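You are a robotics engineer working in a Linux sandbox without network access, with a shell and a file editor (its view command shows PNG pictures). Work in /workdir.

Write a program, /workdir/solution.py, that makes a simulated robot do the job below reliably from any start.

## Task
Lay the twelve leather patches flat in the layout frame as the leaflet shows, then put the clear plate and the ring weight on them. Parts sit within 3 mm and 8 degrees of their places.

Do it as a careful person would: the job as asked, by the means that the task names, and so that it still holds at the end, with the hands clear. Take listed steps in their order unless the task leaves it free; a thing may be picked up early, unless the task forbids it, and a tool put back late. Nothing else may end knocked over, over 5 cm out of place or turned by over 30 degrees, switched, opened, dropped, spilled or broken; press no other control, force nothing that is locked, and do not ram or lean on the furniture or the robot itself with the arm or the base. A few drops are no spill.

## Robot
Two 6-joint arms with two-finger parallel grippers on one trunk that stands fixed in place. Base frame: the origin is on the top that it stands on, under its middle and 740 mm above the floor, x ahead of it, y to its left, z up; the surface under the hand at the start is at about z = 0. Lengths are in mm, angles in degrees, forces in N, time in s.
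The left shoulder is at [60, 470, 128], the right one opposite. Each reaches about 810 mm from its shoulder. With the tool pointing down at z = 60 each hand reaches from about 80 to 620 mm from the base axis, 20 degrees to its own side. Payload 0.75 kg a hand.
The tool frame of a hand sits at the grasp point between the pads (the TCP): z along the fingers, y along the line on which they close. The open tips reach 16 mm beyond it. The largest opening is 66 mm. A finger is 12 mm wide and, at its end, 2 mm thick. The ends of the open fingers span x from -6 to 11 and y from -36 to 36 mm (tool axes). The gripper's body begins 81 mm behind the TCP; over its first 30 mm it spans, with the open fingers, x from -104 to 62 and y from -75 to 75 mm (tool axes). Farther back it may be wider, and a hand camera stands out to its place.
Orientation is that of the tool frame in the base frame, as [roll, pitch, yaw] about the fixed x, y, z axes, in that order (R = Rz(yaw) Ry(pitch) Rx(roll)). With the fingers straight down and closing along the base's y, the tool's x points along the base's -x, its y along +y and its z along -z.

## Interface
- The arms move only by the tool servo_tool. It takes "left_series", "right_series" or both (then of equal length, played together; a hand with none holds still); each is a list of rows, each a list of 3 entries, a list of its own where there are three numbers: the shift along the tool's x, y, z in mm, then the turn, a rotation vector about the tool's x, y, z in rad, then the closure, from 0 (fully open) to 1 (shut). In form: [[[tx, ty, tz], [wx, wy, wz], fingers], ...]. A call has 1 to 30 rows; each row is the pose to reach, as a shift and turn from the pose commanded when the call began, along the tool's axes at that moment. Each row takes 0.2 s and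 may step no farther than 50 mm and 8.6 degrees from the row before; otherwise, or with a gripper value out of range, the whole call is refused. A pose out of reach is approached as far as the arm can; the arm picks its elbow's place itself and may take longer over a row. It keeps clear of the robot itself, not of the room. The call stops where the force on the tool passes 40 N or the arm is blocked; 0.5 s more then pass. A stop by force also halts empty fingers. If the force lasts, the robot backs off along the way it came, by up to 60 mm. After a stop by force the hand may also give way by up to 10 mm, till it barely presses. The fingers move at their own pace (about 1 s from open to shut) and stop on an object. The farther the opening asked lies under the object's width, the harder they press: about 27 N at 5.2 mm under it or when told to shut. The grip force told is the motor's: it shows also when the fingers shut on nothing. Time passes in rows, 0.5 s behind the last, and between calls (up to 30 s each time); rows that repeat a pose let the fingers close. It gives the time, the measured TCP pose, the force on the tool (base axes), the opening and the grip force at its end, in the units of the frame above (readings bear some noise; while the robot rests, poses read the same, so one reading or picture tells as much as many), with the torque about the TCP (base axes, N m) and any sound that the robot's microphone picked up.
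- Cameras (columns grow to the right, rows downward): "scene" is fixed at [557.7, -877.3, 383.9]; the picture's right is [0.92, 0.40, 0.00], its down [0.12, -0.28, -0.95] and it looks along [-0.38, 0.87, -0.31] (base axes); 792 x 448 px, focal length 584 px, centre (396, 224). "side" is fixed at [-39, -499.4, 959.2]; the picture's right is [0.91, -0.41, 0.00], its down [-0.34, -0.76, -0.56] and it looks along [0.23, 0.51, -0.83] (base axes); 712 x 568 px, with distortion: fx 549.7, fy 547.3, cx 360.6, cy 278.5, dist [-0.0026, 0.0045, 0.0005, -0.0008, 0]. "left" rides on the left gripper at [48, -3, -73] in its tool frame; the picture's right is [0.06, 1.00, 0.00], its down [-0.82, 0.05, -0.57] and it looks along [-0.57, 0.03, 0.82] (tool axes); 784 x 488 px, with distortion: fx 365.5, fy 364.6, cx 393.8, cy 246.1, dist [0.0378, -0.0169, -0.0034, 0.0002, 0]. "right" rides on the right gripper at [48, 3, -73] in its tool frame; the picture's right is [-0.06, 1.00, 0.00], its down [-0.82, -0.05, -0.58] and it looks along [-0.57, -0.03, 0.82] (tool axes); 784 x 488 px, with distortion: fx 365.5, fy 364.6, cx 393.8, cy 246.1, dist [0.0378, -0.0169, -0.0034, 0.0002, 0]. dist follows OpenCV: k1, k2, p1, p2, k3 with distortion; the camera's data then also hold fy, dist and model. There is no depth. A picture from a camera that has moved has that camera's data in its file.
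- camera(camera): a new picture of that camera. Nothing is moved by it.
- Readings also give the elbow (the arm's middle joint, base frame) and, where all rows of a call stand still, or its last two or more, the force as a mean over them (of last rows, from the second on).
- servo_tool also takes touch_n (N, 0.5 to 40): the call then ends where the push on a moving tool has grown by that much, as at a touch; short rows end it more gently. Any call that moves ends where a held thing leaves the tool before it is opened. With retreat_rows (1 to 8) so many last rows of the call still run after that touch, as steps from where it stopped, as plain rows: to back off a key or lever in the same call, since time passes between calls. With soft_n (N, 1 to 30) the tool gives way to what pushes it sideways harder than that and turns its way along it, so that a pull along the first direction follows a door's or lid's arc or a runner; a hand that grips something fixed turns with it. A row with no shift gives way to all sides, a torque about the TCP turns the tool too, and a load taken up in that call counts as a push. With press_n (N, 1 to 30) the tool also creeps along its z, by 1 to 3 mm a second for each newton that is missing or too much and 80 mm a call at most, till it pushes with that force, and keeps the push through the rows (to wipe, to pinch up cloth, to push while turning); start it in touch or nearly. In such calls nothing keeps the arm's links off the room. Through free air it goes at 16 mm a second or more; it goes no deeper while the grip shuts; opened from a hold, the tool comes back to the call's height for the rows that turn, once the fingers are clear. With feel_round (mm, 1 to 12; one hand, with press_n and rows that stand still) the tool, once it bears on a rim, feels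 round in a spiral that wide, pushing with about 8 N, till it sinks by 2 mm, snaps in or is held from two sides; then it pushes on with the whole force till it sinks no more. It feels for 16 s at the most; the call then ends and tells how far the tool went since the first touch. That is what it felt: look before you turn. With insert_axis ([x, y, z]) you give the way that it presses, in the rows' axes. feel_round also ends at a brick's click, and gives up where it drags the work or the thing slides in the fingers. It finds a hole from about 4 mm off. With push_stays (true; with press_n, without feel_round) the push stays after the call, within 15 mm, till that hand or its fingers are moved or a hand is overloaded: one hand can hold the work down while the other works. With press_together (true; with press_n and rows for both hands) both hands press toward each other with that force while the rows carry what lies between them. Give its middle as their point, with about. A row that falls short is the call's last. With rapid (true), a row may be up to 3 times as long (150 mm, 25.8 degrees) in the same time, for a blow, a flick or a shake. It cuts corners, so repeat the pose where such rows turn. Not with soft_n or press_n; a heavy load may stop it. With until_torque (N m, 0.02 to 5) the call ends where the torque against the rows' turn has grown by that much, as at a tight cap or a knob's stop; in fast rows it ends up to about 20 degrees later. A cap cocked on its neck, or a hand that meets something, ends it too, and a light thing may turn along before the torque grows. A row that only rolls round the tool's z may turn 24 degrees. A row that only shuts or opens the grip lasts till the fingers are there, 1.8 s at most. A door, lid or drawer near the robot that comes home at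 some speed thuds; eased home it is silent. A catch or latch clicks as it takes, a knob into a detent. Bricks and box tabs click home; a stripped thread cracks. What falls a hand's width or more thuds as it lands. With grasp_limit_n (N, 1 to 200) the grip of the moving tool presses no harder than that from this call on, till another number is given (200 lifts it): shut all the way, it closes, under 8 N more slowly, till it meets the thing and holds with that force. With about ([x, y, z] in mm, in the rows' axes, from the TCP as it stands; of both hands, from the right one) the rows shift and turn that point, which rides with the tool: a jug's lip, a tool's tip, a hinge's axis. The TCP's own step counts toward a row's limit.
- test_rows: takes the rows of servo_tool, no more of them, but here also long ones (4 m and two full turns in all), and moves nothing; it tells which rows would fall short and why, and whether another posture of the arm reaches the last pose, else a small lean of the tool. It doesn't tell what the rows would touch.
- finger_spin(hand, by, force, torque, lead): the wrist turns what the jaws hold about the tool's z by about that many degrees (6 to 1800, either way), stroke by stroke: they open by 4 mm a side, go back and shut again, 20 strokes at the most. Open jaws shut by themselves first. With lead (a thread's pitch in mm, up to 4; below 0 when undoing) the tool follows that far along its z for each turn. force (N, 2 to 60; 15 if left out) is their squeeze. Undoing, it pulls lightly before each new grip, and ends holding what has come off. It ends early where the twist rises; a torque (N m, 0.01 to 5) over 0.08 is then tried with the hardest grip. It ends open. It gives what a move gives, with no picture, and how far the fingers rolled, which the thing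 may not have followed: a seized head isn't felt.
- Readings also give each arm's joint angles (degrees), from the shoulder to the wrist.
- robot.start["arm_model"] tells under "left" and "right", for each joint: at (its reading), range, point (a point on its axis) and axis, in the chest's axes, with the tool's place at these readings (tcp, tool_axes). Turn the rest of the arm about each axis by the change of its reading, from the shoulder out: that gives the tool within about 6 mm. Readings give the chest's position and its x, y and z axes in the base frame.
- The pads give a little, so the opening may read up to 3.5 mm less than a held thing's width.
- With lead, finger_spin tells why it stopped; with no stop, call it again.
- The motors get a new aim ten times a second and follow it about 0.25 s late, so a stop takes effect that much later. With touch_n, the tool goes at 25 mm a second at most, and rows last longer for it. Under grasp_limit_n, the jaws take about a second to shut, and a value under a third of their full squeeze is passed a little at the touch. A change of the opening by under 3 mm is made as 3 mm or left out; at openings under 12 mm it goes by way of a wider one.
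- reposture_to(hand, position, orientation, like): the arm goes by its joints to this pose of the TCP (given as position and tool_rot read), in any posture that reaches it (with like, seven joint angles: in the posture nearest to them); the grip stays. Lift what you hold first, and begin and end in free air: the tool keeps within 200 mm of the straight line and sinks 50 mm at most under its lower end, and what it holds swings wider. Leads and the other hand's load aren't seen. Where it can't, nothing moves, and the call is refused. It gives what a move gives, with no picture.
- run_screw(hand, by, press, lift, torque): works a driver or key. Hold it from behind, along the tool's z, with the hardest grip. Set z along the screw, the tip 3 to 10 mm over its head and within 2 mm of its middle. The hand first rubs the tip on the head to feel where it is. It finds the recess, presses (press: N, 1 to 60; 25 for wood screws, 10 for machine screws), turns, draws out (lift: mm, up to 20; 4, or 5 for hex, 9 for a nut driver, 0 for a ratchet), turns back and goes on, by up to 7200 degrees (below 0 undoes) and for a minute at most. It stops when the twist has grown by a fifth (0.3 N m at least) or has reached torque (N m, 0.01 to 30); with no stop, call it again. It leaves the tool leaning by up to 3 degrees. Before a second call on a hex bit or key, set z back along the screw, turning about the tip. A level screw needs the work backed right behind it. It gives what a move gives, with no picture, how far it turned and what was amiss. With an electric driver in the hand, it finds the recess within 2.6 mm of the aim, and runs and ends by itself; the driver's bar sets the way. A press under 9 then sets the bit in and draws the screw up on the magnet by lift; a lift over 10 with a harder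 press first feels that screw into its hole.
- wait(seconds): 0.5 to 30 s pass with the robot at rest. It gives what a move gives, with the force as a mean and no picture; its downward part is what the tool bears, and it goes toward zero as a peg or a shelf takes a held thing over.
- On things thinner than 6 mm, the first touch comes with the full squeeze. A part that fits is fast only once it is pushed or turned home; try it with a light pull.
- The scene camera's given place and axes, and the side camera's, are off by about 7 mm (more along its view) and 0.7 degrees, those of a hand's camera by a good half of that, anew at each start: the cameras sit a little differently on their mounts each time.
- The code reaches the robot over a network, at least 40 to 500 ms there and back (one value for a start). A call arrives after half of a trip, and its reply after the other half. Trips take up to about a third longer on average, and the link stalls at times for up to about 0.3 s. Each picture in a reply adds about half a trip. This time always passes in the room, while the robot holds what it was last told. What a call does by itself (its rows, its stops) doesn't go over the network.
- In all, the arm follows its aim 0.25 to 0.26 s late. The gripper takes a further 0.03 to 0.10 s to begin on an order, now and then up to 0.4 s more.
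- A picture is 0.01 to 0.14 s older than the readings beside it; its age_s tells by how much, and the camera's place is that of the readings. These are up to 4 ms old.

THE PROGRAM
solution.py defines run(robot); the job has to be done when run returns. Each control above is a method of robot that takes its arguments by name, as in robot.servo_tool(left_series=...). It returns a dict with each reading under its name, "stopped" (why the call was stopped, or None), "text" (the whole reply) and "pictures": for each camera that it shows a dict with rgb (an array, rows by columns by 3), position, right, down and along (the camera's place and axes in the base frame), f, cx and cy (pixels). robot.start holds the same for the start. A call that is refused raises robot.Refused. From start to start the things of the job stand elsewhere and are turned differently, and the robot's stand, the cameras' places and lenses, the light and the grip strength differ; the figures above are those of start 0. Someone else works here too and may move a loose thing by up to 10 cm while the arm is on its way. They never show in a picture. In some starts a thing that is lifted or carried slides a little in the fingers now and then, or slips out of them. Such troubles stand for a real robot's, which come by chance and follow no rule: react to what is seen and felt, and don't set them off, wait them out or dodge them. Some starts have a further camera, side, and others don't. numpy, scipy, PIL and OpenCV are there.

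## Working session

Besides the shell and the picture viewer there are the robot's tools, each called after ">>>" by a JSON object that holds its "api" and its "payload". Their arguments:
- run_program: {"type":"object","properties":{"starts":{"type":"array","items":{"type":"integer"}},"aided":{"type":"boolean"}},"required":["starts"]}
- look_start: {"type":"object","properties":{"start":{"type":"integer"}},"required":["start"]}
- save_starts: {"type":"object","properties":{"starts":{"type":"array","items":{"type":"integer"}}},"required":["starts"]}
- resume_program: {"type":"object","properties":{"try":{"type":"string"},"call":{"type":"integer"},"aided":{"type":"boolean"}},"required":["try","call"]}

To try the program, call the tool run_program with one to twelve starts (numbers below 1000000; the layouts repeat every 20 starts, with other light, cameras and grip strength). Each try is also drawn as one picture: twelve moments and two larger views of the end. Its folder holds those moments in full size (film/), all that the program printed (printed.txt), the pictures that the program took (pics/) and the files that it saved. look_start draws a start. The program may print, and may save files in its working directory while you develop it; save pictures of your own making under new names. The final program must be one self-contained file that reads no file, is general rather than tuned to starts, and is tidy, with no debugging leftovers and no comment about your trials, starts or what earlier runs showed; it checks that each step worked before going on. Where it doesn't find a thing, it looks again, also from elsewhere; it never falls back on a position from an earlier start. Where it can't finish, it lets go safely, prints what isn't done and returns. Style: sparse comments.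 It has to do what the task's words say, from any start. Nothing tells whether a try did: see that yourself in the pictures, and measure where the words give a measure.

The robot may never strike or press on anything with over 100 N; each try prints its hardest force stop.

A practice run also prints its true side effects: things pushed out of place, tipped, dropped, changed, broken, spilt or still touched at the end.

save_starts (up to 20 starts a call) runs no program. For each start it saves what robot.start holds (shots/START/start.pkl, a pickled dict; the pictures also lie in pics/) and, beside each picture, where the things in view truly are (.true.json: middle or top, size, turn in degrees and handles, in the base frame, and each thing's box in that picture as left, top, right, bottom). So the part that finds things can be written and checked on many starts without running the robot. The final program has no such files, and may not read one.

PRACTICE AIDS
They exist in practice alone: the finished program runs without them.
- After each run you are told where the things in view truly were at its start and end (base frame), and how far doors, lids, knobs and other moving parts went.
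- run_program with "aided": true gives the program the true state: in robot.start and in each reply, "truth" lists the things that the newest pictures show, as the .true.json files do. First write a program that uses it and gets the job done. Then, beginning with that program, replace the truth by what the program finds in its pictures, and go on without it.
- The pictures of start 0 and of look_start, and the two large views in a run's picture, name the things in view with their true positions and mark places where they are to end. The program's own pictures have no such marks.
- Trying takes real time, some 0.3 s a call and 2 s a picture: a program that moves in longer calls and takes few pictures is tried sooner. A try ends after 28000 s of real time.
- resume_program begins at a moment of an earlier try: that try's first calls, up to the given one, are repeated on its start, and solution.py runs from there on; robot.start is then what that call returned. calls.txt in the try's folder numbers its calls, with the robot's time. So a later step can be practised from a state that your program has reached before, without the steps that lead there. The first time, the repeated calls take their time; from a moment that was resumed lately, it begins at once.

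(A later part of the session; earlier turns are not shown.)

```bash
cd /workdir && cat src/50_job.py
```

```text
# ---------------------------------------------------------------- the job

RELAY_COST = 40.


class Job(Table):
    def seats(self, part):
        """The poses in the frame that are right for a part. The plate keeps its way round."""
        if part is self.ring:
            return [self.plate.rest @ seat for seat in part.seats]
        return [min(part.seats, key=lambda seat: abs(shift_between(self.frame.pose @ seat, part.pose)[5]))]

    def free_spot(self, part):
        """A place on the bare table that both arms reach, to hand a part over; None if there is none."""
        spots = np.array([[x, y] for x in range(40, 470, 10) for y in range(-150, 160, 10)], float)
        radius = norm(part.corners, axis=1).max()
        room = np.min([*[-room_inside(corners, spots) - radius - 12 for corners, _ in self.obstacles(part)],
                       *[norm(spots - p, axis=1) - radius - 62 for p in self.pedestals],
                       *[norm(spots - p, axis=1) - 60 for p in self.bad_spots],
                       *[565 - norm(spots - SHOULDER[:2] * [1, side], axis=1) for side in (1, -1)],
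                       norm(spots, axis=1) - radius - 75], 0)
        return spots[room.argmax()] if room.max() > -8 else None

    def meets_post(self, T):
        """Whether the gripper's body would touch the post of the plate."""
        x, y, z = carry(inv(T) @ self.plate.pose, [0, 0, POST_TOP])
        return -115 < x < 80 and abs(y) < 85 and z < -70

    def grasp_pose(self, arm, part, grip, obstacles):
        """The tool's pose for a grip, raised till the fingertips clear what is under them, and how awkward it is."""
        wanted = resting(part.pose) @ grip.tool
        T = arm.eased(wanted)
        tips = tip_corners(T, grip.width + grip.play)
        under = [top for corners, top in obstacles if room_inside(corners, tips[:, :2]).max() > -grip.play / 8]
        floor = max(under + [part.pose[2, 3] if part.pose[2, 3] < BOARD_Z + 3 else BOARD_Z])
        by = max(floor + .5 - tips[:, 2].min(), 0)
        lean = abs(turn_of((inv(wanted) @ T)[:3, :3]))
        return raised(T, by), 8 * by + 50 * max(by - 2.8, 0) + 12 * lean[0] + 3 * lean[1] + 200 * self.meets_post(T)

    def plan(self, part):
        """The arm and the grip that best take a part to its seat, or else to where the other arm can."""
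        seats = [self.frame.pose @ seat for seat in self.seats(part)]
        spot, obstacles, options = self.free_spot(part), self.obstacles(part), []
        for arm in self.arms:
            for grip in part.grips:
                start, cost = self.grasp_pose(arm, part, grip, obstacles)
                cost += grip.cost + arm.strain(start, part.lift, part.heavy)
                if np.isfinite(cost):
                    options.append((cost, arm, grip, start))
        relay = RELAY_COST * (1 + 2 * part.heavy) if spot is not None and norm(part.pose[:2, 3] - spot) > 50 else np.inf
        best = (np.inf, None, None)
        for cost, arm, grip, start in sorted(options, key=lambda option: option[0]):
            if cost < best[0]:
                cost += min(relay, *[arm.strain(seat @ grip.tool, part.lift, part.heavy) for seat in seats])
            if cost < best[0] and self.has_room(arm, start):
                best = cost, arm, grip
        if best[1] is None:
            raise Missing("the %s is out of reach" % part.name)
        return best[1:]

    def fetch(self, part):
        arm, grip = self.plan(part)
        self.use(arm)
        arm.closure = 1 - (grip.width + grip.play) / FULL_OPENING
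        hover = resting(part.pose) @ grip.tool
        self.travel(arm, arm.at_height(hover, self.clear_height(arm, hover, hover)))
        before, view = part.pose, self.look(arm)
        if part in self.patches:
            self.identify(view, part)
        self.sight(view, part)
        if abs(shift_between(before, part.pose)).max() > 8:
            raise Trouble("the %s lies elsewhere than it seemed" % part.name)
        grip.cost += 15
        for above, across in ((part.height + 5 if part is not self.plate else 20, 3), (2.5, grip.play / 6)):
            goal = self.grasp_pose(arm, part, grip, self.obstacles(part))[0]
            arm.move(raised(goal, above), step=12.)
            if not arm.settle(raised(goal, above), across, 2., 2., tries=20):
                raise Trouble("the hand does not come to rest at the %s" % part.name)
            if above > 3:
                self.sight(self.look(arm), part)
        arm.descend(goal, 1.)
        hold = inv(arm.tool) @ resting(part.pose)
        arm.grip(0, grasp_limit_n=part.squeeze)
        hold[1, 3] = inv(grip.tool)[1, 3]
        arm.set_load(part, hold)
        part.lost = True
        if abs(arm.opening - grip.width + 2) > 6:
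            raise Unseen("the grip on the %s is %.0f mm wide" % (part.name, arm.opening))
        grip.cost -= 15
        arm.move(arm.at_height(arm.tool, self.clear_height(arm, arm.tool, arm.tool)), step=12.)

    def release(self, arm, play):
        """Let go, and draw the fingers straight up."""
        part, T = arm.load, arm.tool @ arm.hold
        arm.grip(arm.opening + play)
        arm.set_load(None)
        self.estimate.put(part, T, spread(3, 3, 2, 4))
        arm.move(raised(arm.tool, 8), arm.at_height(arm.tool, self.clear_height(arm, arm.tool, arm.tool)), step=12.)

    def set_down(self, arm):
        """Put the load on the bare table, or else back where it was taken from."""
        part, spot = arm.load, self.free_spot(arm.load)
        place = resting(part.pose)
        if spot is not None:
            turned = {by: level([*spot, 0], yaw_of(self.frame.pose) + by) for by in range(-165, 181, 15)}
            costs = {by: arm.strain(T @ inv(arm.hold), CARRY_Z, bend=30) + abs(by) / 4 for by, T in turned.items()}
            places = (turned[by] for by in sorted(costs, key=costs.get) if np.isfinite(costs[by]))
            place = next((T for T in places if self.has_room(arm, T @ inv(arm.hold))), place)
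        goal = arm.at_height(place @ inv(arm.hold), place[2, 3] + (0 if part.heavy else 1))
        self.travel(arm, raised(goal, 26))
        try:
            for above in (18, 11, 4):
                arm.descend(raised(goal, above), 3.)
            arm.settle(raised(goal, 4), 4, 2, 4)
            arm.descend(goal, 1.)
        except Trouble:
            self.bad_spots.append(place[:2, 3])
            raise
        self.release(arm, 14)
        self.estimate.put(part, level([*part.pose[:2, 3], place[2, 3]], yaw_of(part.pose)), spread(4, .2, .05, 5))

    def line_up(self, arm, seat):
        """Bring the load exactly over its seat, as the camera shows them both. Gives the tool's pose for the seat."""
        part = arm.load
        across, angle = (.9, .4) if part.heavy else (.7, .9)
        for slack in np.linspace(1, 1.7, 9):
            T = self.sight(self.look(arm), self.frame) @ seat
            goal, point = arm.at_height(T @ inv(arm.hold), T[2, 3] + part.poise), arm.hold[:3, 3]
            miss = shift_between(arm.tool @ arm.hold, goal @ arm.hold)
            worst = max(norm(miss[:2]) / across, -miss[2] / 1.8, abs(miss[5]) / angle, norm(miss[3:5]) / 1.5)
            if worst < slack and miss[2] < 1.8:
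                return T @ inv(arm.hold)
            if norm(miss[:2]) > 15:
                self.travel(arm, raised(goal, part.lift - part.poise))
            elif norm(miss[:3]) > 9 or norm(miss[:2]) > 3:
                arm.move(raised(goal, 5), step=10.)
            else:
                arm.settle(goal, across * .6, 1.3, angle * .6, tries=16, point=point)
        raise Trouble("the %s does not line up" % part.name)

    def thread(self, arm, goal):
        """Lower the load over the pins or the post."""
        part, hold = arm.load, arm.hold
        for height in np.arange(part.poise - 11, 4, -12):
            arm.descend(raised(goal, height), 3.)
            if height > part.poise - 12:
                self.look(arm)
                slid = shift_between(hold, arm.hold)
                if norm(slid[:3]) > 3 or norm(slid[3:5]) > 2:
                    raise Trouble("the %s caught on its way down" % part.name)
        arm.descend(raised(goal, -2), 3.5)

    def deliver(self, arm):
        part = arm.load
        self.use(arm)
        strain, seat = min(((arm.strain(self.frame.pose @ seat @ inv(arm.hold), part.lift, bend=31), seat)
                            for seat in self.seats(part)), key=lambda option: option[0])
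        if np.isinf(strain):
            if not part.heavy:
                self.sight(self.look_down(arm, *self.frame.pose[:2, 3] + [-40, 40 * arm.side]), self.frame)
            return self.set_down(arm)
        goal = self.frame.pose @ seat @ inv(arm.hold)
        self.travel(arm, arm.at_height(goal, self.clear_height(arm, goal, goal)))
        goal = self.line_up(arm, seat @ part.aim)
        if part.heavy:
            self.thread(arm, goal)
        self.release(arm, 20 if part.heavy else 4.5)
        part.pose = self.frame.pose @ seat

    def hover_over(self, part):
        """Bring a camera over a part, unless one is there."""
        goal = hand_pose([*part.pose[:2, 3], part.pose[2, 3] + part.lift + 25 * part.heavy], yaw_of(self.frame.pose))
        for arm in self.arms:
            if norm(carry(arm.tool, TIPS)[:2] - part.pose[:2, 3]) < 25 and tilt_of(arm.tool) > 168:
                return arm
        arm = self.arms[int(part.pose[1, 3] > 0)]
        self.use(arm)
        self.travel(arm, arm.within_reach(goal, lean=20))
        return arm

    def nudge(self, arm, patch, T, seat):
        """Slide a patch that rides on a rib into its cell, under the shut fingertips."""
        corner = patch.corners[patch.room(inv(self.frame.pose) @ T).argmin()]
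        start, end = (carry(P, [*corner * .35, patch.height]) for P in (T, seat))
        way = np.r_[(end - start)[:2], 0]
        goal = pose(start, arm.tool[:3, :3]) @ pose(-TIPS)
        arm.closure = 1.
        arm.move(raised(goal, 8), step=12.)
        arm.settle(raised(goal, 3), 3, 1.5, 5)
        arm.descend(raised(goal, -2), 4.5)
        touch, push = carry(arm.tool, TIPS), way
        for _ in range(4):
            arm.move(pose([*(touch - start + push)[:2], -3]) @ goal, step=1., touching=True)
            short = norm(way) + .5 - (carry(arm.tool, TIPS) - touch) @ unit(way)
            if short < .5:
                break
            push = push + unit(way) * min(short, 2.5)
        patch.pose = seat
        self.withdraw(arm)

    def topple(self, ring):
        """Turn a ring that stands on its rim so far that it sinks onto a face when it is let go."""
        arm = self.hover_over(ring)
        self.sight(self.look(arm), ring)
        middle, yaw = carry(ring.pose, [0, 0, ring.height / 2]), np.arctan2(ring.pose[1, 2], ring.pose[0, 2]) / RAD
        ways = [[hand_pose(middle, yaw + by, pitch, 10) for pitch in pitches]
                for by in (0, 180) for pitches in ((-20, 35), (35, -20))]
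        start, end = min(ways, key=lambda way: sum(arm.strain(T, 45) + 100 * self.meets_post(T) for T in way))
        self.travel(arm, raised(start, 45))
        self.sight(self.look(arm), ring)
        start, end = (pose(carry(ring.pose, [0, 0, ring.height / 2]) - middle) @ T for T in (start, end))
        arm.settle(raised(start, 20), 3, 3, 3)
        arm.descend(start, 3.)
        ring.lost = True
        arm.grip(0, grasp_limit_n=ring.squeeze)
        arm.move(raised(start, 10), raised(end, 10), step=10.)
        arm.descend(raised(end, 2), 4.)
        arm.grip(FULL_OPENING)
        self.withdraw(arm)

    def check(self, part, seat):
        """Look at a part that is about at its seat. It counts as laid only if it lies well."""
        arm = self.hover_over(part)
        view = self.look(arm)
        frame = self.sight(view.without(part, part.pose), self.frame)
        if part is self.ring:
            view = view.without(self.plate, frame @ self.plate.rest)
        guess = inv(self.frame.pose) @ part.pose
        guess = frame @ level([*guess[:2, 3], seat[2, 3]], yaw_of(guess))
        seen = best_fit(view, part, guess, (spread(1.5, .2, .2, 3), NARROW), (spread(2, 2, 3, 3), NARROW),
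                        (spread(4, 2, 3, 5), WIDE))
        if not seen:
            part.lost = True
            raise Trouble("the %s is not seen in the frame" % part.name)
        rest = inv(frame) @ seen.pose
        if part.lies_well(rest):
            part.rest = rest
            return
        self.estimate.put(part, seen.pose, spread(1, 1, 1.5, 2))
        part.misfits += 1
        if not part.heavy and part.misfits % 4:
            self.nudge(arm, part, seen.pose, frame @ seat)

    def near_seat(self, part):
        for seat in self.seats(part):
            miss = shift_between(self.frame.pose @ seat, part.pose)
            if norm(miss[:2]) < 7 and abs(miss[2]) < 6 and (abs(miss[5]) < 10 or part is self.ring):
                return seat

    def step(self, part):
        """Do whatever comes next for a part."""
        holder = next((arm for arm in self.arms if arm.load is part), None)
        if self.frame.lost:
            self.find(self.frame)
        elif holder:
            self.deliver(holder)
        elif part.lost:
            self.find(part)
        elif part is self.ring and tilt_of(part.pose) > 60:
            self.topple(part)
        elif self.near_seat(part) is not None and (part.misfits == 0 or not part.heavy and part.misfits % 4):
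            self.check(part, self.near_seat(part))
        else:
            self.fetch(part)
            part.misfits = 0

    def recover(self, trouble):
        """Find out what the hands still hold. A load that is held badly is put down."""
        for arm in self.arms:
            if arm.load:
                arm.call("wait", seconds=.5)
                if arm.opening < max(arm.held_opening - 10, 8):
                    part, T = arm.load, arm.tool @ arm.hold
                    arm.set_load(None)
                    part.pose = T
                elif isinstance(trouble, Unseen):
                    self.let_go(arm)
            if not arm.load and arm.closure > 0:
                self.withdraw(arm)

    def let_go(self, arm):
        part = arm.load
        if arm.lowest(arm.tool) < part.pose[2, 3] + 5 and norm((arm.tool @ arm.hold - part.pose)[:2, 3]) < 15:
            self.release(arm, 10)
        else:
            self.set_down(arm)
        part.lost = True

    def insist(self, action, *arguments):
        """Repeat an action till it goes through."""
        for _ in range(8):
            try:
                return action(*arguments)
            except Missing:
                raise
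            except Trouble as trouble:
                reason = str(trouble)
                with suppress(Trouble):
                    self.recover(trouble)
        raise Missing(reason)

    def bring(self, part):
        for _ in range(24):
            if part.rest is not None:
                return
            self.insist(self.step, part)
        raise Missing("the %s could not be laid" % part.name)

    def review(self):
        """Look over the laid patches. Gives those that are not seen where they were."""
        if self.frame.lost:
            self.find(self.frame)
        x, y = self.frame.pose[:2, 3]
        arm, amiss = self.arms[int(y > 0)], self.patches
        for ahead in (-35, 35):
            view = self.look_down(arm, x + ahead, y)
            frame = self.sight(view, self.frame)
            seen = {p: best_fit(view, p, frame @ p.rest, (spread(.5, .3, .5, 1), (5, 3))) for p in amiss}
            amiss = [p for p in amiss if not seen[p] or norm((inv(frame) @ seen[p].pose - p.rest)[:2, 3]) > 1.2]
        return amiss

    def work(self):
        for arm in self.arms:
            self.insist(self.wake, arm)
        self.insist(self.calibrate)
        for arm in self.arms:
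            self.insist(self.survey, arm)
        for part in self.parts:
            if part.lost:
                self.insist(self.find, part)
        for patch in self.patches:
            self.bring(patch)
        for patch in self.insist(self.review):
            self.estimate.put(patch, self.frame.pose @ patch.rest, spread(2, 1, 1, 3))
            patch.misfits = 0
            self.bring(patch)
        self.bring(self.plate)
        self.bring(self.ring)


def run(robot):
    job = Job(robot)
    try:
        job.work()
    except Trouble as trouble:
        print("stopped:", trouble)
    for arm in job.arms:
        with suppress(Trouble):
            if arm.load:
                job.let_go(arm)
            job.park(arm)
    undone = [part.name for part in job.parts if part.rest is None]
    print("not done: " + ", ".join(undone) if undone else "done")
```

```bash
cd /workdir && cat src/40_table.py src/10_things.py
```

```text
# ---------------------------------------------------------------- getting about and finding things

CARRY_Z, POST_CLEAR_Z = 55., 94.
NARROW, WIDE = (10, 4, 3), (28, 14, 6, 4, 3)
PARK = (250., 390., 140.)
NEARBY = [(20, 0), (90, 0), (-50, 0), (20, 90), (20, -90), (-100, 0), (-50, 90), (-50, -90)]
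TOUR = [(x, y) for y in (-60, -220, 300, 100, -370, 420) for x in (440, 360, 290, 220, 140, 60)]


class Table:
    """The arms, and what is known of the things on the table."""

    def __init__(self, robot):
        self.robot = robot
        self.patches = [Patch(column, row) for column in range(4) for row in range(3)]
        self.frame, self.plate, self.ring = Frame(self.patches), Plate(), Ring()
        self.parts = [*self.patches, self.plate, self.ring]
        self.estimate = Estimate([self.frame, *self.parts])
        self.arms = [Arm(robot, name, self.estimate) for name in ("right", "left")]
        self.pedestals, self.bad_spots = [], []

    def place_of(self, thing):
        if thing.rest is not None:
            return self.frame.pose @ thing.rest
        return None if thing.lost else thing.pose

    def obstacles(self, but=None):
        """The footprint and top height of everything that is known to stand about."""
        blocks = [(circle(PEDESTAL_RADIUS, 8, p), PEDESTAL_Z) for p in self.pedestals]
        for thing in (self.frame, *self.parts):
            T = self.place_of(thing)
            if thing is not but and T is not None:
                blocks += [(footprint(T, corners), T[2, 3] + top) for corners, top in thing.blocks()]
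        return blocks

    def clear_height(self, arm, a, b):
        way = np.linspace(a[:2, 3], b[:2, 3], 30)
        reach = 75 + (norm(arm.load.corners, axis=1).max() if arm.load else 0)
        near = [top for corners, top in self.obstacles() if room_inside(corners, way).max() > -reach]
        return max(CARRY_Z, max(near, default=0) + 13)

    def travel(self, arm, goal):
        """Up, across above all that stands in the way, and down."""
        here = arm.tool
        z = self.clear_height(arm, here, goal)
        if arm.lowest(here) < z - 6:
            arm.move(arm.at_height(here, z), step=14.)
        if arm.lowest(goal) < z - 3:
            arm.move(arm.at_height(goal, z))
        arm.move(goal, step=14. if arm.lowest(goal) < z - 3 else 28.)

    def withdraw(self, arm):
        """Draw an empty hand straight up, and open it."""
        if arm.lowest(arm.tool) < CARRY_Z - 6:
            arm.move(arm.at_height(arm.tool, self.clear_height(arm, arm.tool, arm.tool)), step=12.)
        arm.grip(FULL_OPENING)

    def park(self, arm):
        if arm.tool[1, 3] * arm.side < PARK[1] - 30 or arm.lowest(arm.tool) < CARRY_Z + 30:
            self.travel(arm, hand_pose(np.multiply(PARK, [1, arm.side, 1])))

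    def use(self, arm):
        for other in self.arms:
            if other is not arm:
                self.park(other)

    def has_room(self, arm, T):
        if norm(T[:2, 3]) > 190:
            return True
        self.use(arm)
        return arm.clears_trunk(T)

    def look(self, arm):
        """A picture with the arm's load blanked out, once its place in the fingers is measured anew."""
        view = arm.look()
        if not arm.load:
            return view
        seen = best_fit(view, arm.load, arm.tool @ arm.hold, (spread(1, 1, arm.load.sway, 2), NARROW),
                        (spread(4, 4, 8, 10), WIDE))
        if not seen:
            raise Unseen("the %s is not seen in the hand" % arm.load.name)
        arm.hold = inv(arm.tool) @ seen.pose
        return view.without(arm.load, seen.pose)

    def look_down(self, arm, x, y):
        """A wide view. It is taken from lower down far out on the right, where the tray hangs."""
        self.use(arm)
        self.travel(arm, arm.within_reach(hand_pose([x, y, 105 if x > 340 and y < -120 else 150], 0, -12)))
        return self.look(arm)

    def accept(self, view, thing, seen):
        """Learn from a sighting. Gives the thing's pose as this picture shows it."""
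        local = inv(view.camera) @ seen.pose
        self.estimate.learn(view.arm, thing, seen)
        return view.camera @ local

    def sight(self, view, thing):
        """Follow a thing from where it should be; if it is not about there, it is lost."""
        doubt, moved = self.estimate.expect(view.arm, thing)[1], spread(6, 0, 0, 4)
        upset = moved if thing is self.frame else spread(6, 5, 6, 4)
        seen = best_fit(view, thing, thing.pose, (doubt, NARROW), (doubt + moved, WIDE), (doubt + upset, WIDE))
        if not seen:
            thing.lost = True
            raise Trouble("the %s is not where it was" % thing.name)
        if self.estimate.surprises(view.arm, thing, seen):
            self.estimate.loosen(thing, upset)
        return self.accept(view, thing, seen)

    def detect(self, view, thing, centre, z=None, taken=()):
        """The best sighting of a thing round the centre, but not at the taken poses.

        Without z it may lie higher or lower, and tilted.
        """
        view = view.in_glare()
        doubts, reaches = [spread(3, 2, .5, 4)], (6, 3, 3)
        if z is None:
            doubts, reaches = [spread(8, 8, 4, 4), spread(8, 8, 15, 10)], (12, 6, 4, 3)
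        if thing is self.plate:
            guesses = search_plate(view, thing, centre, 180)
        elif z is None:
            guesses = search(view, thing, thing.usual_z, centre, 180, (.92, .96, 1, 1.04, 1.08))
        else:
            guesses = search(view, thing, z, centre, 180, (1,))
        guesses = [T for T in guesses if all(norm(view.project(T[:3, 3]) - view.project(P[:3, 3])) > 16 for P in taken)]
        trials = [track(view, thing, T @ P, doubt, reaches) for T, P, doubt in product(guesses, thing.postures, doubts)]
        trials = [seen for seen in trials if seen and seen.beats(*thing.to_find) and thing.plausible(view, seen.pose)]
        return max(trials, key=Sighting.merit, default=None)

    def adopt(self, view, thing, seen, z=None):
        """Take a thing that was found anew into the estimate."""
        if thing.pose is None or thing is not self.frame or self.estimate.surprises(view.arm, thing, seen):
            if z is None:
                self.estimate.put(thing, resting(seen.pose, 8), spread(50, 8, 4, 20))
            else:
                self.estimate.put(thing, level([*seen.pose[:2, 3], z], yaw_of(seen.pose)), spread(50, .2, .05, 20))
        thing.lost = False
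        self.accept(view, thing, seen)
        if z is None:
            self.estimate.loosen(thing, spread(1, 2, 2, 1))

    def spot(self, view, thing, centre):
        """Look for a thing anywhere but where other patches are known to lie."""
        others = [self.place_of(p) for p in self.patches if p is not thing and thing in self.patches]
        seen = self.detect(view, thing, centre, taken=[T for T in others if T is not None])
        if seen:
            self.adopt(view, thing, seen, 0. if thing is self.frame else None)
        return bool(seen)

    def loose_patches(self):
        return [p for p in self.patches if p.rest is None and all(arm.load is not p for arm in self.arms)]

    def identify(self, view, patch):
        """Some patches are nearly alike, or nearly the same when turned. A close view tells them apart."""
        fits = []
        for rival, yaw in product([p for p in self.loose_patches() if p.colour == patch.colour], (0, 90, 180, 270)):
            seen = best_fit(view, rival, patch.pose @ level([0, 0, 0], yaw), (spread(4, 3, 5, 8), WIDE))
            if seen and seen.beats(*rival.to_find) and rival.plausible(view, seen.pose):
                fits.append((seen.merit() + .05 * (rival is patch and yaw == 0), rival, yaw, seen))
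        _, rival, yaw, seen = max(fits, key=lambda fit: fit[0], default=(0, patch, 0, None))
        if rival is not patch or yaw:
            patch.lost = True
            self.adopt(view, rival, seen)
            raise Trouble("the %s was mistaken" % patch.name)

    def scan(self, view, centre):
        """Tell which patch is on each pedestal in view: the one whose shape matches best."""
        places = [self.place_of(p)[:2, 3] for p in self.patches if p.rest is not None]
        trials = [(self.detect(view, p, centre, PEDESTAL_Z), p) for p in self.loose_patches()]
        for seen, patch in sorted([t for t in trials if t[0]], key=lambda t: -t[0].agree):
            here = seen.pose[:2, 3]
            if seen.beats(.88, .75) and all(norm(here - p) > 20 for p in places):
                places.append(here)
                if patch.lost or norm(here - patch.pose[:2, 3]) > 20:
                    self.adopt(view, patch, seen, PEDESTAL_Z)
                    self.pedestals.append(patch.pose[:2, 3])

    def find(self, thing):
        """Look for a thing round its last place, then all over the table."""
        nearby = [] if thing.pose is None else thing.pose[:2, 3] + NEARBY
        for x, y in [*nearby, *TOUR, *np.add(TOUR, [30, 55])]:
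            view = self.look_down(self.arms[int(y > 0)], max(x, 60 if abs(y) < 250 else 130), y)
            if thing in self.patches and abs(y) > 120:
                self.scan(view, (x, y))
            if not thing.lost or self.spot(view, thing, (x, y)):
                return
        raise Missing("the %s is not to be found" % thing.name)

    def wake(self, arm):
        if arm.elbow < STRAIGHT + 15:
            arm.fold()
        arm.go_to(arm.aim)
        arm.mount = find_mount(self.robot.start["pictures"][arm.name], arm)

    def circle_frame(self, arm):
        """Find the frame, and view it from two more sides. Gives the place from where it was found."""
        for x, y in ((300, 20), (380, 20), (220, 20), (300, 130), (300, -90)):
            view = self.look_down(arm, x, y)
            arm.wood = view.wood()
            if self.spot(view, self.frame, (x, y)):
                break
        else:
            raise Missing("the %s arm does not see the layout frame" % arm.name)
        for place, yaw in (((0, 0, 75), 0), ((0, 110 * arm.side, 90), -50 * arm.side)):
            self.travel(arm, arm.within_reach(hand_pose(carry(self.frame.pose, place), yaw)))
            self.sight(self.look(arm), self.frame)
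        return x, y

    def calibrate(self):
        """The frame tells how both arms truly stand. The first view is repeated, to show that it stayed put."""
        self.estimate.forget()
        places = [self.circle_frame(arm) for arm in self.arms]
        before = self.frame.pose
        after = self.sight(self.look_down(self.arms[0], *places[0]), self.frame)
        if abs(shift_between(before, after)).max() > 3:
            raise Trouble("the layout frame has been moved")

    def survey(self, arm):
        """Find the parts on this arm's side."""
        middle = 300 * arm.side + 33
        for y in middle + arm.side * np.array([-88, 0, 88]):
            self.scan(self.look_down(arm, 220, y), (260, y))
        for x in (350, 440):
            view = self.look_down(arm, x, middle)
            for thing in (self.plate, self.ring):
                if thing.lost:
                    self.spot(view, thing, (x, middle))


# ---------------------------------------------------------------- the things, as edge models

class Outline:
    """Edge points of a thing, each with the foot of the wall under it and that wall's facing.

    brighter is 1 or -1 where the side that the wall faces is known to be the brighter or darker one.
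    clear marks edges of clear plastic, which show by their tint alone.
    """

    def __init__(self, rows):
        rows = np.concatenate(rows)
        self.top, self.foot, self.along, self.facing = (rows[:, i:i + 3] for i in (0, 3, 6, 9))
        self.brighter, self.clear = rows[:, 12], rows[:, 13] > 0


def wall(a, b, top, foot, gap=3., skip=3., slope=0., brighter=0, clear=False):
    """Outline rows of a straight wall from a to b that faces to the right of that way."""
    a, b = np.asarray(a, float), np.asarray(b, float)
    length, along = norm(b - a), unit(b - a)
    facing = np.array([along[1], -along[0]])
    steps = np.linspace(skip, length - skip, max(2, int((length - 2 * skip) / gap) + 1))
    return np.array([[*p, top, *(p + slope * facing), foot, *along, 0, *facing, 0, brighter, clear]
                     for p in a + steps[:, None] * along])


def circle(radius, count, centre=(0, 0)):
    angles = np.arange(count) * 2 * np.pi / count
    return centre + radius * np.c_[np.cos(angles), np.sin(angles)]


def hoop(radius, z, count=20, outward=1):
    """Outline rows of a round edge."""
    return np.array([[*p, z, *p, z, -y, x, 0, x, y, 0, 0, 0] for p, (x, y) in zip(circle(radius, count), circle(outward, count))])


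def sides(corners):
    return list(zip(corners, np.roll(corners, -1, axis=0)))


def box(x0, x1, y0, y1):
    return np.array([[x0, y0], [x1, y0], [x1, y1], [x0, y1]], float)


def inset(corners, by):
    """The counter-clockwise polygon with each side moved inward by its own amount."""
    normals = np.array([unit(b - a)[::-1] * [-1, 1] for a, b in sides(corners)])
    offsets = (normals * corners).sum(1) + by
    return np.array([np.linalg.solve(normals[[i - 1, i]], offsets[[i - 1, i]]) for i in range(len(corners))])


def room_inside(polygon, points):
    """How far each point lies inside a counter-clockwise convex polygon; below 0 when outside."""
    return np.min([(points - a) @ (unit(b - a)[::-1] * [-1, 1]) for a, b in sides(polygon)], 0)


class Thing:
    """pose is where it was last seen, lost whether it has to be looked for, rest its place once laid in the frame.

    A part is carried lift above its seat, and lined up with its lowest point poise above it, offset by aim.
    to_follow and to_find are the least agreement and share of a sighting. An edge beside a wrong colour counts
    by off_colour; sway is how far the thing usually tilts in the fingers. postures are the ways in which it may
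    lie where a search has found it.
    """
    colour, heavy, postures = None, False, [np.eye(4)]
    smear, faint, probes, off_colour, sway = 2., .1, 28, .25, .3
    to_follow, to_find = (.62, .5), (.7, .65)
    pose = rest = slot = None
    aim = np.eye(4)
    lost, misfits = True, 0

    def outline(self, eye):
        return self.edges

    def hull(self):
        return np.array([[*c, z] for c in self.corners for z in (0, self.height)])

    def blocks(self):
        return [(self.corners, self.height)]

    def plausible(self, view, T):
        return True


# The frame's x runs from its FRONT label to its back, its y to the left.
FRAME_HALF = (85., 125.)
WELL_HALF = (68., 106.2)
RIM_Z, FLOOR_Z = 18.4, 16.
RIB_TOP, RIB_SLOPE = .62, .51
PATCH_THICK = 4.5
BOARD_Z, PEDESTAL_Z, PEDESTAL_RADIUS = 9., 17., 13.
LONG_RIBS = [(45.73, 60.26), (4.28, -7.36), (-58.28, -48.82)]
CROSS_RIBS = [[(-20.94, -32.05), (17.70, 29.60)], [(-25.40, -11.08), (33.05, 25.73)],
              [(-23.89, -33.11), (23.82, 7.54)], [(-27.80, -15.94), (21.57, 31.59)]]
CROSS_SPANS = [(55, 105), (0, 55), (-55, 0), (-105, -55)]
COLOURS = [("black", "grey", "brown"), ("red", "black", "grey"), ("brown", "red", "black"), ("black", "grey", "red")]
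RIB_GAP, RIM_GAP, PATCH_BEVEL = 1.8, 2.9, .5
PIN_Y, PIN_TOP, PIN_ROOM = 115.8, 37., 14.5
PLATE_THICK, BAR_Z = 5.5, 21.
POST_RADIUS, POST_TOP = 9., 60.
POST_HEAD = [(POST_RADIUS, 57.), (5.9, POST_TOP)]
RING_RADIUS, BORE_RADIUS, RING_HEIGHT, RING_BEVEL = 27., 10.1, 32., 2.


def cell_corners(column, row):
    """Rib middles and rim faces round a cell, counter-clockwise, and which of its sides are ribs."""
    def line(a, b):
        return np.cross([*a, 1.], [*b, 1.])
    x, y = WELL_HALF
    lengthwise = [line((-70, a), (70, b)) for a, b in [(y, y), *LONG_RIBS, (-y, -y)]]
    y0, y1 = CROSS_SPANS[column]
    crosswise = [line((a, y0), (b, y1)) for a, b in [(-x, -x), *CROSS_RIBS[column], (x, x)]]
    lines = [lengthwise[column + 1], crosswise[row + 1], lengthwise[column], crosswise[row]]
    corners = np.array([np.cross(lines[i - 1], lines[i]) for i in range(4)])
    return corners[:, :2] / corners[:, 2:], np.array([column < 3, row < 2, column > 0, row > 0])


class Patch(Thing):
    """Its origin is the middle of its underside."""
    height, usual_z, yaws, likely = PATCH_THICK, BOARD_Z, range(0, 360, 6), 1.3
    to_follow, to_find = (.66, .5), (.82, .65)
    lift, poise, squeeze = 39., 6., 12
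    postures = [level([0, 0, 0], yaw) for yaw in (0, 180)]

    def __init__(self, column, row):
        shade = COLOURS[column][row]
        self.name = "%s patch of column %d" % (shade, column + 1)
        self.colour = "neutral" if shade in ("black", "grey") else shade
        self.lightness = {"black": (0, .53), "grey": (.44, 9)}.get(shade, (0, 9))
        cell, self.ribbed = cell_corners(column, row)
        self.cell = inset(cell, RIB_TOP * self.ribbed)
        corners = inset(cell, np.where(self.ribbed, RIB_GAP, RIM_GAP))
        moments = cv2.moments(corners.astype(np.float32))
        middle = np.array([moments["m10"], moments["m01"]]) / moments["m00"]
        self.corners, self.seats = corners - middle, [pose([*middle, FLOOR_Z])]
        self.edges = Outline([wall(a, b, self.height - PATCH_BEVEL, 0, gap=2.5) for a, b in sides(self.corners)])
        to_rim = sum(unit(b - a)[::-1] * [1, -1] * (not rib) for (a, b), rib in zip(sides(cell), self.ribbed))
        self.aim = pose([*.3 * to_rim, 0])
        self.grips = [grip for edge in (2, 3) for grip in self.grips_at(edge)]

    def grips_at(self, edge):
        """Grips with one pad flat on this edge and the other on the edge opposite, clear of the frame's pins."""
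        (a, b), (c, d) = sides(self.corners)[edge], sides(self.corners)[edge - 2]
        near, far = unit(b - a)[::-1] * [1, -1], unit(d - c)[::-1] * [1, -1]
        wedge = np.arccos(-near @ far) / RAD
        middle, along, centre = self.seats[0][:2, 3], unit(b - a), np.zeros(2)
        pin = [0, np.copysign(PIN_Y, middle[1])] - middle
        if norm(pin) < 50 and abs(pin @ along) < PIN_ROOM:
            centre = along * (pin @ along - np.copysign(PIN_ROOM, pin @ along))
        ends = centre + np.outer([(a - centre) @ near, (c - centre) @ far / (near @ far)], near)
        width = norm(ends[0] - ends[1]) + 5 * np.tan(wedge * RAD)
        for sign in (1, -1):
            yaw = np.arctan2(-sign * near[0], sign * near[1]) / RAD
            cost = wedge + 4 * max(width - 56, 0) + abs(yaw) / 8
            for pitch, play, extra in ((0, 14, 0), (0, 4, 20), (-8, 14, 16), (-16, 14, 32), (-24, 14, 48), (16, 14, 70)):
                yield Grip(cost + extra, hand_pose([*ends.mean(0), -.8], yaw, pitch), width, play)

    def plausible(self, view, T):
        """Whether what is seen at T is as light as this patch, and at a height where it could lie."""
        px = view.project(carry(T, np.c_[np.vstack([self.corners * .6, self.corners * .2]), [self.height] * 8]))
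        light = np.median(sample(view.rgb, px[None])[0, view.shows(px), 1]) if view.shows(px).any() else -1
        return self.lightness[0] < light < self.lightness[1] and -4.5 < T[2, 3] < 32

    def room(self, rest):
        return room_inside(self.cell, footprint(rest, self.corners))

    def lies_well(self, rest):
        return self.room(rest).min() > -.55 and norm((rest - self.seats[0])[:2, 3]) < 2.2


class Frame(Thing):
    name = "layout frame"
    height, usual_z, yaws, likely = RIM_Z, 0., range(-45, 46, 3), .5
    probes, to_follow, to_find = 180, (.62, .05), (.7, .2)
    corners = box(-FRAME_HALF[0], FRAME_HALF[0], -FRAME_HALF[1], FRAME_HALF[1])

    def __init__(self, patches):
        self.patches = patches
        self.rim = [wall(a, b, RIM_Z, RIM_Z, gap=4) for a, b in sides(self.corners)]
        self.rim += [wall(a, b, RIM_Z, RIM_Z, skip=2) for a, b in sides(box(-82.6, -70.5, -30, 30))]
        self.empty = [[wall(b, a, RIM_Z, FLOOR_Z, skip=5, slope=RIB_SLOPE * rib, brighter=int(rib))
                       for (a, b), rib in zip(sides(p.cell), p.ribbed)] for p in patches]
        self.filled = [[wall(b, a, RIM_Z, RIM_Z, brighter=-1) for (a, b), rib in zip(sides(p.cell), p.ribbed) if not rib]
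                       for p in patches]

    def outline(self, eye):
        """The rim and the walls of the cells, as far as no patch lies against them."""
        rows = list(self.rim)
        for patch, empty, filled in zip(self.patches, self.empty, self.filled):
            rows += empty if patch.rest is None else filled
        return Outline(rows)

    def blocks(self):
        return super().blocks() + [(circle(8, 8, (0, y)), PIN_TOP) for y in (-PIN_Y, PIN_Y)]


def round_grips(z, width, pitch_cost, yaw_cost):
    return [Grip(pitch_cost * pitch + yaw_cost * abs(np.sin(yaw * RAD)), hand_pose([0, 0, z], yaw, pitch, 14), width, 24)
            for yaw in range(0, 360, 15) for pitch in (0, 8, 16, 24, 30)]


class PostHead(Thing):
    rows = [hoop(radius, z) for radius, z in POST_HEAD]
    edges = Outline(rows)


class Plate(Thing):
    """Its origin is the middle of its underside, its y runs through the two holes. It is held by its post."""
    name, heavy = "clear plate", True
    height, usual_z = PLATE_THICK, BAR_Z
    smear, faint, to_follow, to_find = 4., .13, (.62, .12), (.7, .35)
    lift, poise, squeeze = 36., 21., 200
    corners = box(-70, 70, -125, 125)
    seats = [level([0, 0, FLOOR_Z + PATCH_THICK], yaw) for yaw in (0, 180)]

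    def __init__(self):
        rows = [wall(a, b, self.height, 0, gap=5, brighter=-1, clear=True) for a, b in sides(self.corners)]
        self.edges = Outline(rows + PostHead.rows)
        self.grips = round_grips(45, 2 * POST_RADIUS, 1.5, 30)

    def hull(self):
        return np.array([[*p, z] for p in circle(POST_RADIUS, 12) for z in (self.height, POST_TOP)])

    def blocks(self):
        return super().blocks() + [(circle(POST_RADIUS, 8), POST_TOP)]

    def plausible(self, view, T):
        head = track(view, PostHead(), T, spread(1, 1, 1, 1), (3, 3))
        return head and head.agree > .7 and -6 < T[2, 3] < 45

    def lies_well(self, rest):
        holes = carry(rest, [[0, -PIN_Y, 0], [0, PIN_Y, 0]])
        return abs(abs(holes) - [0, PIN_Y, FLOOR_Z + PATCH_THICK]).max() < 2.5 and tilt_of(rest) < 2


class Ring(Thing):
    """Its seats are given from the plate."""
    name, colour, heavy = "ring weight", "blue", True
    height, usual_z, yaws, likely = RING_HEIGHT, BOARD_Z / 2, (0,), .9
    off_colour, sway, to_follow, to_find = .8, 3., (.6, .3), (.75, .45)
    lift, poise, squeeze = 66., 60., 200
    corners = circle(RING_RADIUS, 16)
    seats = [level([0, 0, PLATE_THICK], yaw) for yaw in range(0, 360, 15)]
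    postures = [np.eye(4)] + [level([0, 0, RING_RADIUS], yaw) @ pose([-RING_HEIGHT / 2, 0, 0], turn([0, 90, 0]))
                              for yaw in range(0, 360, 30)]

    def __init__(self):
        self.grips = round_grips(19, 2 * RING_RADIUS, 1, 0)

    def outline(self, eye):
        """The bore, and the silhouette: the far half of the upper rim, the near half of the lower one, the flanks."""
        rows = [hoop(BORE_RADIUS, self.height, outward=-1)] if eye[2] > 2 * self.height else []
        for z, up in ((self.height, 1), (0, -1)):
            wide, narrow = hoop(RING_RADIUS, z - up * RING_BEVEL, 48), hoop(RING_RADIUS - RING_BEVEL, z, 48)
            to_eye = up * np.sign(eye[2] - z) * (eye - wide[:, :3])
            outward = (to_eye * wide[:, 9:12]).sum(1)
            steep = abs(to_eye[:, 2]) > abs(outward)
            rows.append(np.where(steep[:, None], wide, narrow)[outward < 0])
        if norm(eye[:2]) > 2 * abs(eye[2]) + RING_RADIUS:
            flanks = np.arctan2(eye[1], eye[0]) + np.arccos(RING_RADIUS / norm(eye[:2])) * np.array([-1, 1])
            rows.append([[*[RING_RADIUS * x, RING_RADIUS * y, z] * 2, 0, 0, 1, x, y, 0, 0, 0]
                         for x, y in zip(np.cos(flanks), np.sin(flanks)) for z in range(4, 29, 3)])
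        return Outline(rows)

    def lies_well(self, rest):
        return norm(rest[:2, 3]) < 4 and abs(rest[2, 3] - FLOOR_Z - PATCH_THICK - PLATE_THICK) < 4
```

>>> {"api": "run_program", "payload": {"starts": [105,138,144,154,155,157]}}

```text
start 105: the program ran to its end; ended at 695 s after 465 calls; force stops 0; side effects: none; picture: runs/046_start105/film.png
truly, at the start (base frame, mm): layout frame middle [285.0, 9.0, 19.0], turned -109.0 degrees; leather patch middle [235.0, -312.0, 19.0], turned -81.0 degrees; leather patch middle [251.0, 239.0, 19.0], turned -102.0 degrees; leather patch middle [306.0, -312.0, 19.0], turned -84.0 degrees; leather patch middle [329.0, 327.0, 19.0], turned -96.0 degrees; leather patch middle [305.0, -224.0, 19.0], turned -75.0 degrees; leather patch middle [248.0, 413.0, 19.0], turned -99.0 degrees; leather patch middle [311.0, -396.0, 19.0], turned -85.0 degrees; leather patch middle [328.0, 243.0, 19.0], turned -79.0 degrees; leather patch middle [324.0, 414.0, 19.0], turned -104.0 degrees; leather patch middle [233.0, -227.0, 19.0], turned -82.0 degrees; leather patch middle [233.0, -398.0, 19.0], turned -93.0 degrees; leather patch middle [248.0, 329.0, 19.0], turned -80.0 degrees; pressing plate middle [451.0, 329.0, 51.0], turned -90.0 degrees; ring weight middle [402.0, -300.0, 25.0], turned 8.0 degrees; patch board middle [350.0, -311.0, 9.0], turned -89.0 degrees
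truly, at the end (base frame, mm): layout frame middle [285.0, 9.0, 19.0], turned -109.0 degrees; leather patch middle [268.0, 95.0, 18.0], turned -109.0 degrees; leather patch middle [309.0, 83.0, 18.0], turned -110.0 degrees; leather patch middle [351.0, 70.0, 18.0], turned -109.0 degrees; leather patch middle [256.0, 47.0, 18.0], turned -109.0 degrees; leather patch middle [297.0, 32.0, 18.0], turned -109.0 degrees; leather patch middle [338.0, 19.0, 18.0], turned -108.0 degrees; leather patch middle [232.0, -2.0, 18.0], turned -109.0 degrees; leather patch middle [271.0, -15.0, 18.0], turned -109.0 degrees; leather patch middle [312.0, -29.0, 18.0], turned -110.0 degrees; leather patch middle [218.0, -53.0, 18.0], turned -108.0 degrees; leather patch middle [261.0, -67.0, 18.0], turned -109.0 degrees; leather patch middle [301.0, -79.0, 18.0], turned -109.0 degrees; pressing plate middle [285.0, 10.0, 51.0], turned -109.0 degrees; ring weight middle [286.0, 11.0, 42.0], turned 34.0 degrees; patch board middle [350.0, -311.0, 9.0], turned -89.0 degrees
done

start 138: the program ran to its end; ended at 540 s after 479 calls; force stops 0; side effects: none; picture: runs/046_start138/film.png
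truly, at the start (base frame, mm): layout frame middle [316.0, 6.0, 19.0], turned -89.0 degrees; leather patch middle [229.0, -303.0, 19.0], turned -82.0 degrees; leather patch middle [242.0, 232.0, 19.0], turned -106.0 degrees; leather patch middle [300.0, -304.0, 19.0], turned -85.0 degrees; leather patch middle [326.0, 315.0, 19.0], turned -100.0 degrees; leather patch middle [300.0, -217.0, 19.0], turned -76.0 degrees; leather patch middle [252.0, 406.0, 19.0], turned -103.0 degrees; leather patch middle [304.0, -389.0, 19.0], turned -86.0 degrees; leather patch middle [320.0, 230.0, 19.0], turned -83.0 degrees; leather patch middle [327.0, 401.0, 19.0], turned -108.0 degrees; leather patch middle [229.0, -218.0, 19.0], turned -83.0 degrees; leather patch middle [226.0, -389.0, 19.0], turned -94.0 degrees; leather patch middle [245.0, 322.0, 19.0], turned -84.0 degrees; pressing plate middle [448.0, 307.0, 51.0], turned -94.0 degrees; ring weight middle [475.0, -106.0, 16.0], turned -145.0 degrees; patch board middle [366.0, 313.0, 11.0], turned -94.0 degrees
truly, at the end (base frame, mm): layout frame middle [315.0, 6.0, 19.0], turned -89.0 degrees; leather patch middle [270.0, 80.0, 18.0], turned -89.0 degrees; leather patch middle [312.0, 85.0, 18.0], turned -89.0 degrees; leather patch middle [356.0, 87.0, 18.0], turned -90.0 degrees; leather patch middle [275.0, 32.0, 18.0], turned -88.0 degrees; leather patch middle [320.0, 31.0, 18.0], turned -89.0 degrees; leather patch middle [362.0, 35.0, 18.0], turned -89.0 degrees; leather patch middle [270.0, -21.0, 18.0], turned -90.0 degrees; leather patch middle [311.0, -21.0, 18.0], turned -89.0 degrees; leather patch middle [355.0, -20.0, 18.0], turned -89.0 degrees; leather patch middle [275.0, -74.0, 18.0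], turned -89.0 degrees; leather patch middle [319.0, -72.0, 18.0], turned -87.0 degrees; leather patch middle [361.0, -70.0, 18.0], turned -89.0 degrees; pressing plate middle [315.0, 7.0, 51.0], turned -89.0 degrees; ring weight middle [316.0, 8.0, 42.0], turned -130.0 degrees; patch board middle [366.0, 313.0, 11.0], turned -94.0 degrees
done

start 144: the program ran to its end; ended at 606 s after 487 calls; force stops 0; side effects: none; picture: runs/046_start144/film.png
truly, at the start (base frame, mm): layout frame middle [285.0, 71.0, 19.0], turned -91.0 degrees; leather patch middle [236.0, -257.0, 19.0], turned -83.0 degrees; leather patch middle [247.0, 263.0, 19.0], turned -102.0 degrees; leather patch middle [307.0, -259.0, 19.0], turned -86.0 degrees; leather patch middle [325.0, 351.0, 19.0], turned -96.0 degrees; leather patch middle [308.0, -171.0, 19.0], turned -77.0 degrees; leather patch middle [245.0, 438.0, 19.0], turned -99.0 degrees; leather patch middle [310.0, -343.0, 19.0], turned -87.0 degrees; leather patch middle [324.0, 267.0, 19.0], turned -79.0 degrees; leather patch middle [320.0, 438.0, 19.0], turned -104.0 degrees; leather patch middle [236.0, -172.0, 19.0], turned -84.0 degrees; leather patch middle [231.0, -343.0, 19.0], turned -95.0 degrees; leather patch middle [244.0, 353.0, 19.0], turned -80.0 degrees; pressing plate middle [447.0, 352.0, 51.0], turned -90.0 degrees; ring weight middle [478.0, -227.0, 25.0], turned -35.0 degrees; patch board middle [365.0, 352.0, 11.0], turned -90.0 degrees
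truly, at the end (base frame, mm): layout frame middle [285.0, 71.0, 19.0], turned -91.0 degrees; leather patch middle [242.0, 148.0, 18.0], turned -92.0 degrees; leather patch middle [285.0, 149.0, 18.0], turned -92.0 degrees; leather patch middle [330.0, 150.0, 18.0], turned -91.0 degrees; leather patch middle [245.0, 99.0, 18.0], turned -91.0 degrees; leather patch middle [290.0, 98.0, 18.0], turned -91.0 degrees; leather patch middle [332.0, 96.0, 18.0], turned -92.0 degrees; leather patch middle [238.0, 46.0, 18.0], turned -92.0 degrees; leather patch middle [278.0, 45.0, 18.0], turned -91.0 degrees; leather patch middle [324.0, 43.0, 18.0], turned -92.0 degrees; leather patch middle [241.0, -7.0, 18.0], turned -91.0 degrees; leather patch middle [285.0, -7.0, 18.0], turned -91.0 degrees; leather patch middle [327.0, -7.0, 18.0], turned -91.0 degrees; pressing plate middle [284.0, 72.0, 51.0], turned -91.0 degrees; ring weight middle [283.0, 73.0, 42.0], turned 8.0 degrees; patch board middle [365.0, 352.0, 11.0], turned -90.0 degrees
done

start 154: the program ran to its end; ended at 599 s after 475 calls; force stops 0; side effects: none; picture: runs/046_start154/film.png
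truly, at the start (base frame, mm): layout frame middle [330.0, 64.0, 19.0], turned -91.0 degrees; leather patch middle [246.0, -234.0, 19.0], turned -88.0 degrees; leather patch middle [247.0, 263.0, 19.0], turned -102.0 degrees; leather patch middle [316.0, -243.0, 19.0], turned -91.0 degrees; leather patch middle [325.0, 351.0, 19.0], turned -96.0 degrees; leather patch middle [326.0, -156.0, 19.0], turned -82.0 degrees; leather patch middle [245.0, 438.0, 19.0], turned -99.0 degrees; leather patch middle [311.0, -327.0, 19.0], turned -92.0 degrees; leather patch middle [324.0, 267.0, 19.0], turned -79.0 degrees; leather patch middle [320.0, 438.0, 19.0], turned -104.0 degrees; leather patch middle [255.0, -149.0, 19.0], turned -89.0 degrees; leather patch middle [233.0, -319.0, 19.0], turned -100.0 degrees; leather patch middle [244.0, 353.0, 19.0], turned -80.0 degrees; pressing plate middle [447.0, 352.0, 51.0], turned -90.0 degrees; ring weight middle [431.0, -148.0, 25.0], turned 60.0 degrees; patch board middle [365.0, 352.0, 11.0], turned -90.0 degrees
truly, at the end (base frame, mm): layout frame middle [330.0, 64.0, 19.0], turned -91.0 degrees; leather patch middle [286.0, 140.0, 18.0], turned -91.0 degrees; leather patch middle [329.0, 142.0, 18.0], turned -91.0 degrees; leather patch middle [374.0, 143.0, 18.0], turned -91.0 degrees; leather patch middle [290.0, 91.0, 18.0], turned -90.0 degrees; leather patch middle [334.0, 89.0, 18.0], turned -90.0 degrees; leather patch middle [376.0, 89.0, 18.0], turned -90.0 degrees; leather patch middle [283.0, 37.0, 18.0], turned -91.0 degrees; leather patch middle [324.0, 37.0, 18.0], turned -91.0 degrees; leather patch middle [367.0, 35.0, 18.0], turned -91.0 degrees; leather patch middle [286.0, -16.0, 18.0],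 turned -90.0 degrees; leather patch middle [331.0, -14.0, 18.0], turned -90.0 degrees; leather patch middle [373.0, -15.0, 18.0], turned -91.0 degrees; pressing plate middle [329.0, 63.0, 51.0], turned -91.0 degrees; ring weight middle [328.0, 63.0, 42.0], turned 74.0 degrees; patch board middle [365.0, 352.0, 11.0], turned -90.0 degrees
done

start 155: the program ran to its end; ended at 560 s after 506 calls; force stops 0; side effects: none; picture: runs/046_start155/film.png
truly, at the start (base frame, mm): layout frame middle [298.0, 52.0, 19.0], turned -89.0 degrees; leather patch middle [229.0, -265.0, 19.0], turned -81.0 degrees; leather patch middle [247.0, 263.0, 19.0], turned -102.0 degrees; leather patch middle [300.0, -265.0, 19.0], turned -84.0 degrees; leather patch middle [325.0, 351.0, 19.0], turned -96.0 degrees; leather patch middle [299.0, -177.0, 19.0], turned -75.0 degrees; leather patch middle [245.0, 438.0, 19.0], turned -99.0 degrees; leather patch middle [306.0, -349.0, 19.0], turned -85.0 degrees; leather patch middle [324.0, 267.0, 19.0], turned -79.0 degrees; leather patch middle [320.0, 438.0, 19.0], turned -104.0 degrees; leather patch middle [228.0, -179.0, 19.0], turned -82.0 degrees; leather patch middle [227.0, -351.0, 19.0], turned -93.0 degrees; leather patch middle [244.0, 353.0, 19.0], turned -80.0 degrees; pressing plate middle [447.0, 352.0, 51.0], turned -90.0 degrees; ring weight middle [397.0, -350.0, 25.0], turned 165.0 degrees; patch board middle [344.0, -264.0, 9.0], turned -89.0 degrees
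truly, at the end (base frame, mm): layout frame middle [298.0, 52.0, 19.0], turned -89.0 degrees; leather patch middle [253.0, 128.0, 18.0], turned -89.0 degrees; leather patch middle [296.0, 130.0, 18.0], turned -90.0 degrees; leather patch middle [340.0, 133.0, 18.0], turned -90.0 degrees; leather patch middle [257.0, 77.0, 18.0], turned -88.0 degrees; leather patch middle [302.0, 78.0, 18.0], turned -89.0 degrees; leather patch middle [346.0, 80.0, 18.0], turned -88.0 degrees; leather patch middle [252.0, 24.0, 18.0], turned -90.0 degrees; leather patch middle [294.0, 25.0, 18.0], turned -89.0 degrees; leather patch middle [337.0, 25.0, 18.0], turned -90.0 degrees; leather patch middle [257.0, -30.0, 18.0], turned -88.0 degrees; leather patch middle [302.0, -27.0, 18.0], turned -89.0 degrees; leather patch middle [344.0, -25.0, 18.0], turned -89.0 degrees; pressing plate middle [298.0, 52.0, 51.0], turned -89.0 degrees; ring weight middle [298.0, 53.0, 42.0], turned -149.0 degrees; patch board middle [365.0, 352.0, 11.0], turned -90.0 degrees
done

start 157: the program ran to its end; ended at 660 s after 545 calls; force stops 0; side effects: none; picture: runs/046_start157/film.png
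truly, at the start (base frame, mm): layout frame middle [287.0, 57.0, 19.0], turned -91.0 degrees; leather patch middle [236.0, -258.0, 19.0], turned -84.0 degrees; leather patch middle [244.0, 272.0, 19.0], turned -104.0 degrees; leather patch middle [307.0, -261.0, 19.0], turned -87.0 degrees; leather patch middle [326.0, 358.0, 19.0], turned -98.0 degrees; leather patch middle [309.0, -174.0, 19.0], turned -78.0 degrees; leather patch middle [248.0, 447.0, 19.0], turned -101.0 degrees; leather patch middle [309.0, -346.0, 19.0], turned -88.0 degrees; leather patch middle [322.0, 274.0, 19.0], turned -81.0 degrees; leather patch middle [324.0, 445.0, 19.0], turned -106.0 degrees; leather patch middle [238.0, -173.0, 19.0], turned -85.0 degrees; leather patch middle [230.0, -344.0, 19.0], turned -96.0 degrees; leather patch middle [245.0, 362.0, 19.0], turned -82.0 degrees; pressing plate middle [447.0, 355.0, 51.0], turned -92.0 degrees; ring weight middle [454.0, 26.0, 16.0], turned 41.0 degrees; patch board middle [351.0, -262.0, 9.0], turned -92.0 degrees
truly, at the end (base frame, mm): layout frame middle [287.0, 58.0, 19.0], turned -91.0 degrees; leather patch middle [244.0, 134.0, 18.0], turned -92.0 degrees; leather patch middle [288.0, 137.0, 18.0], turned -92.0 degrees; leather patch middle [332.0, 137.0, 18.0], turned -91.0 degrees; leather patch middle [248.0, 85.0, 18.0], turned -91.0 degrees; leather patch middle [293.0, 83.0, 18.0], turned -91.0 degrees; leather patch middle [335.0, 82.0, 18.0], turned -90.0 degrees; leather patch middle [240.0, 32.0, 18.0], turned -91.0 degrees; leather patch middle [282.0, 31.0, 18.0], turned -91.0 degrees; leather patch middle [325.0, 30.0, 18.0], turned -92.0 degrees; leather patch middle [244.0, -22.0, 18.0], turned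 -90.0 degrees; leather patch middle [288.0, -21.0, 18.0], turned -91.0 degrees; leather patch middle [330.0, -21.0, 18.0], turned -90.0 degrees; pressing plate middle [287.0, 57.0, 51.0], turned -92.0 degrees; ring weight middle [287.0, 56.0, 42.0], turned 22.0 degrees; patch board middle [365.0, 357.0, 11.0], turned -92.0 degrees
done
```

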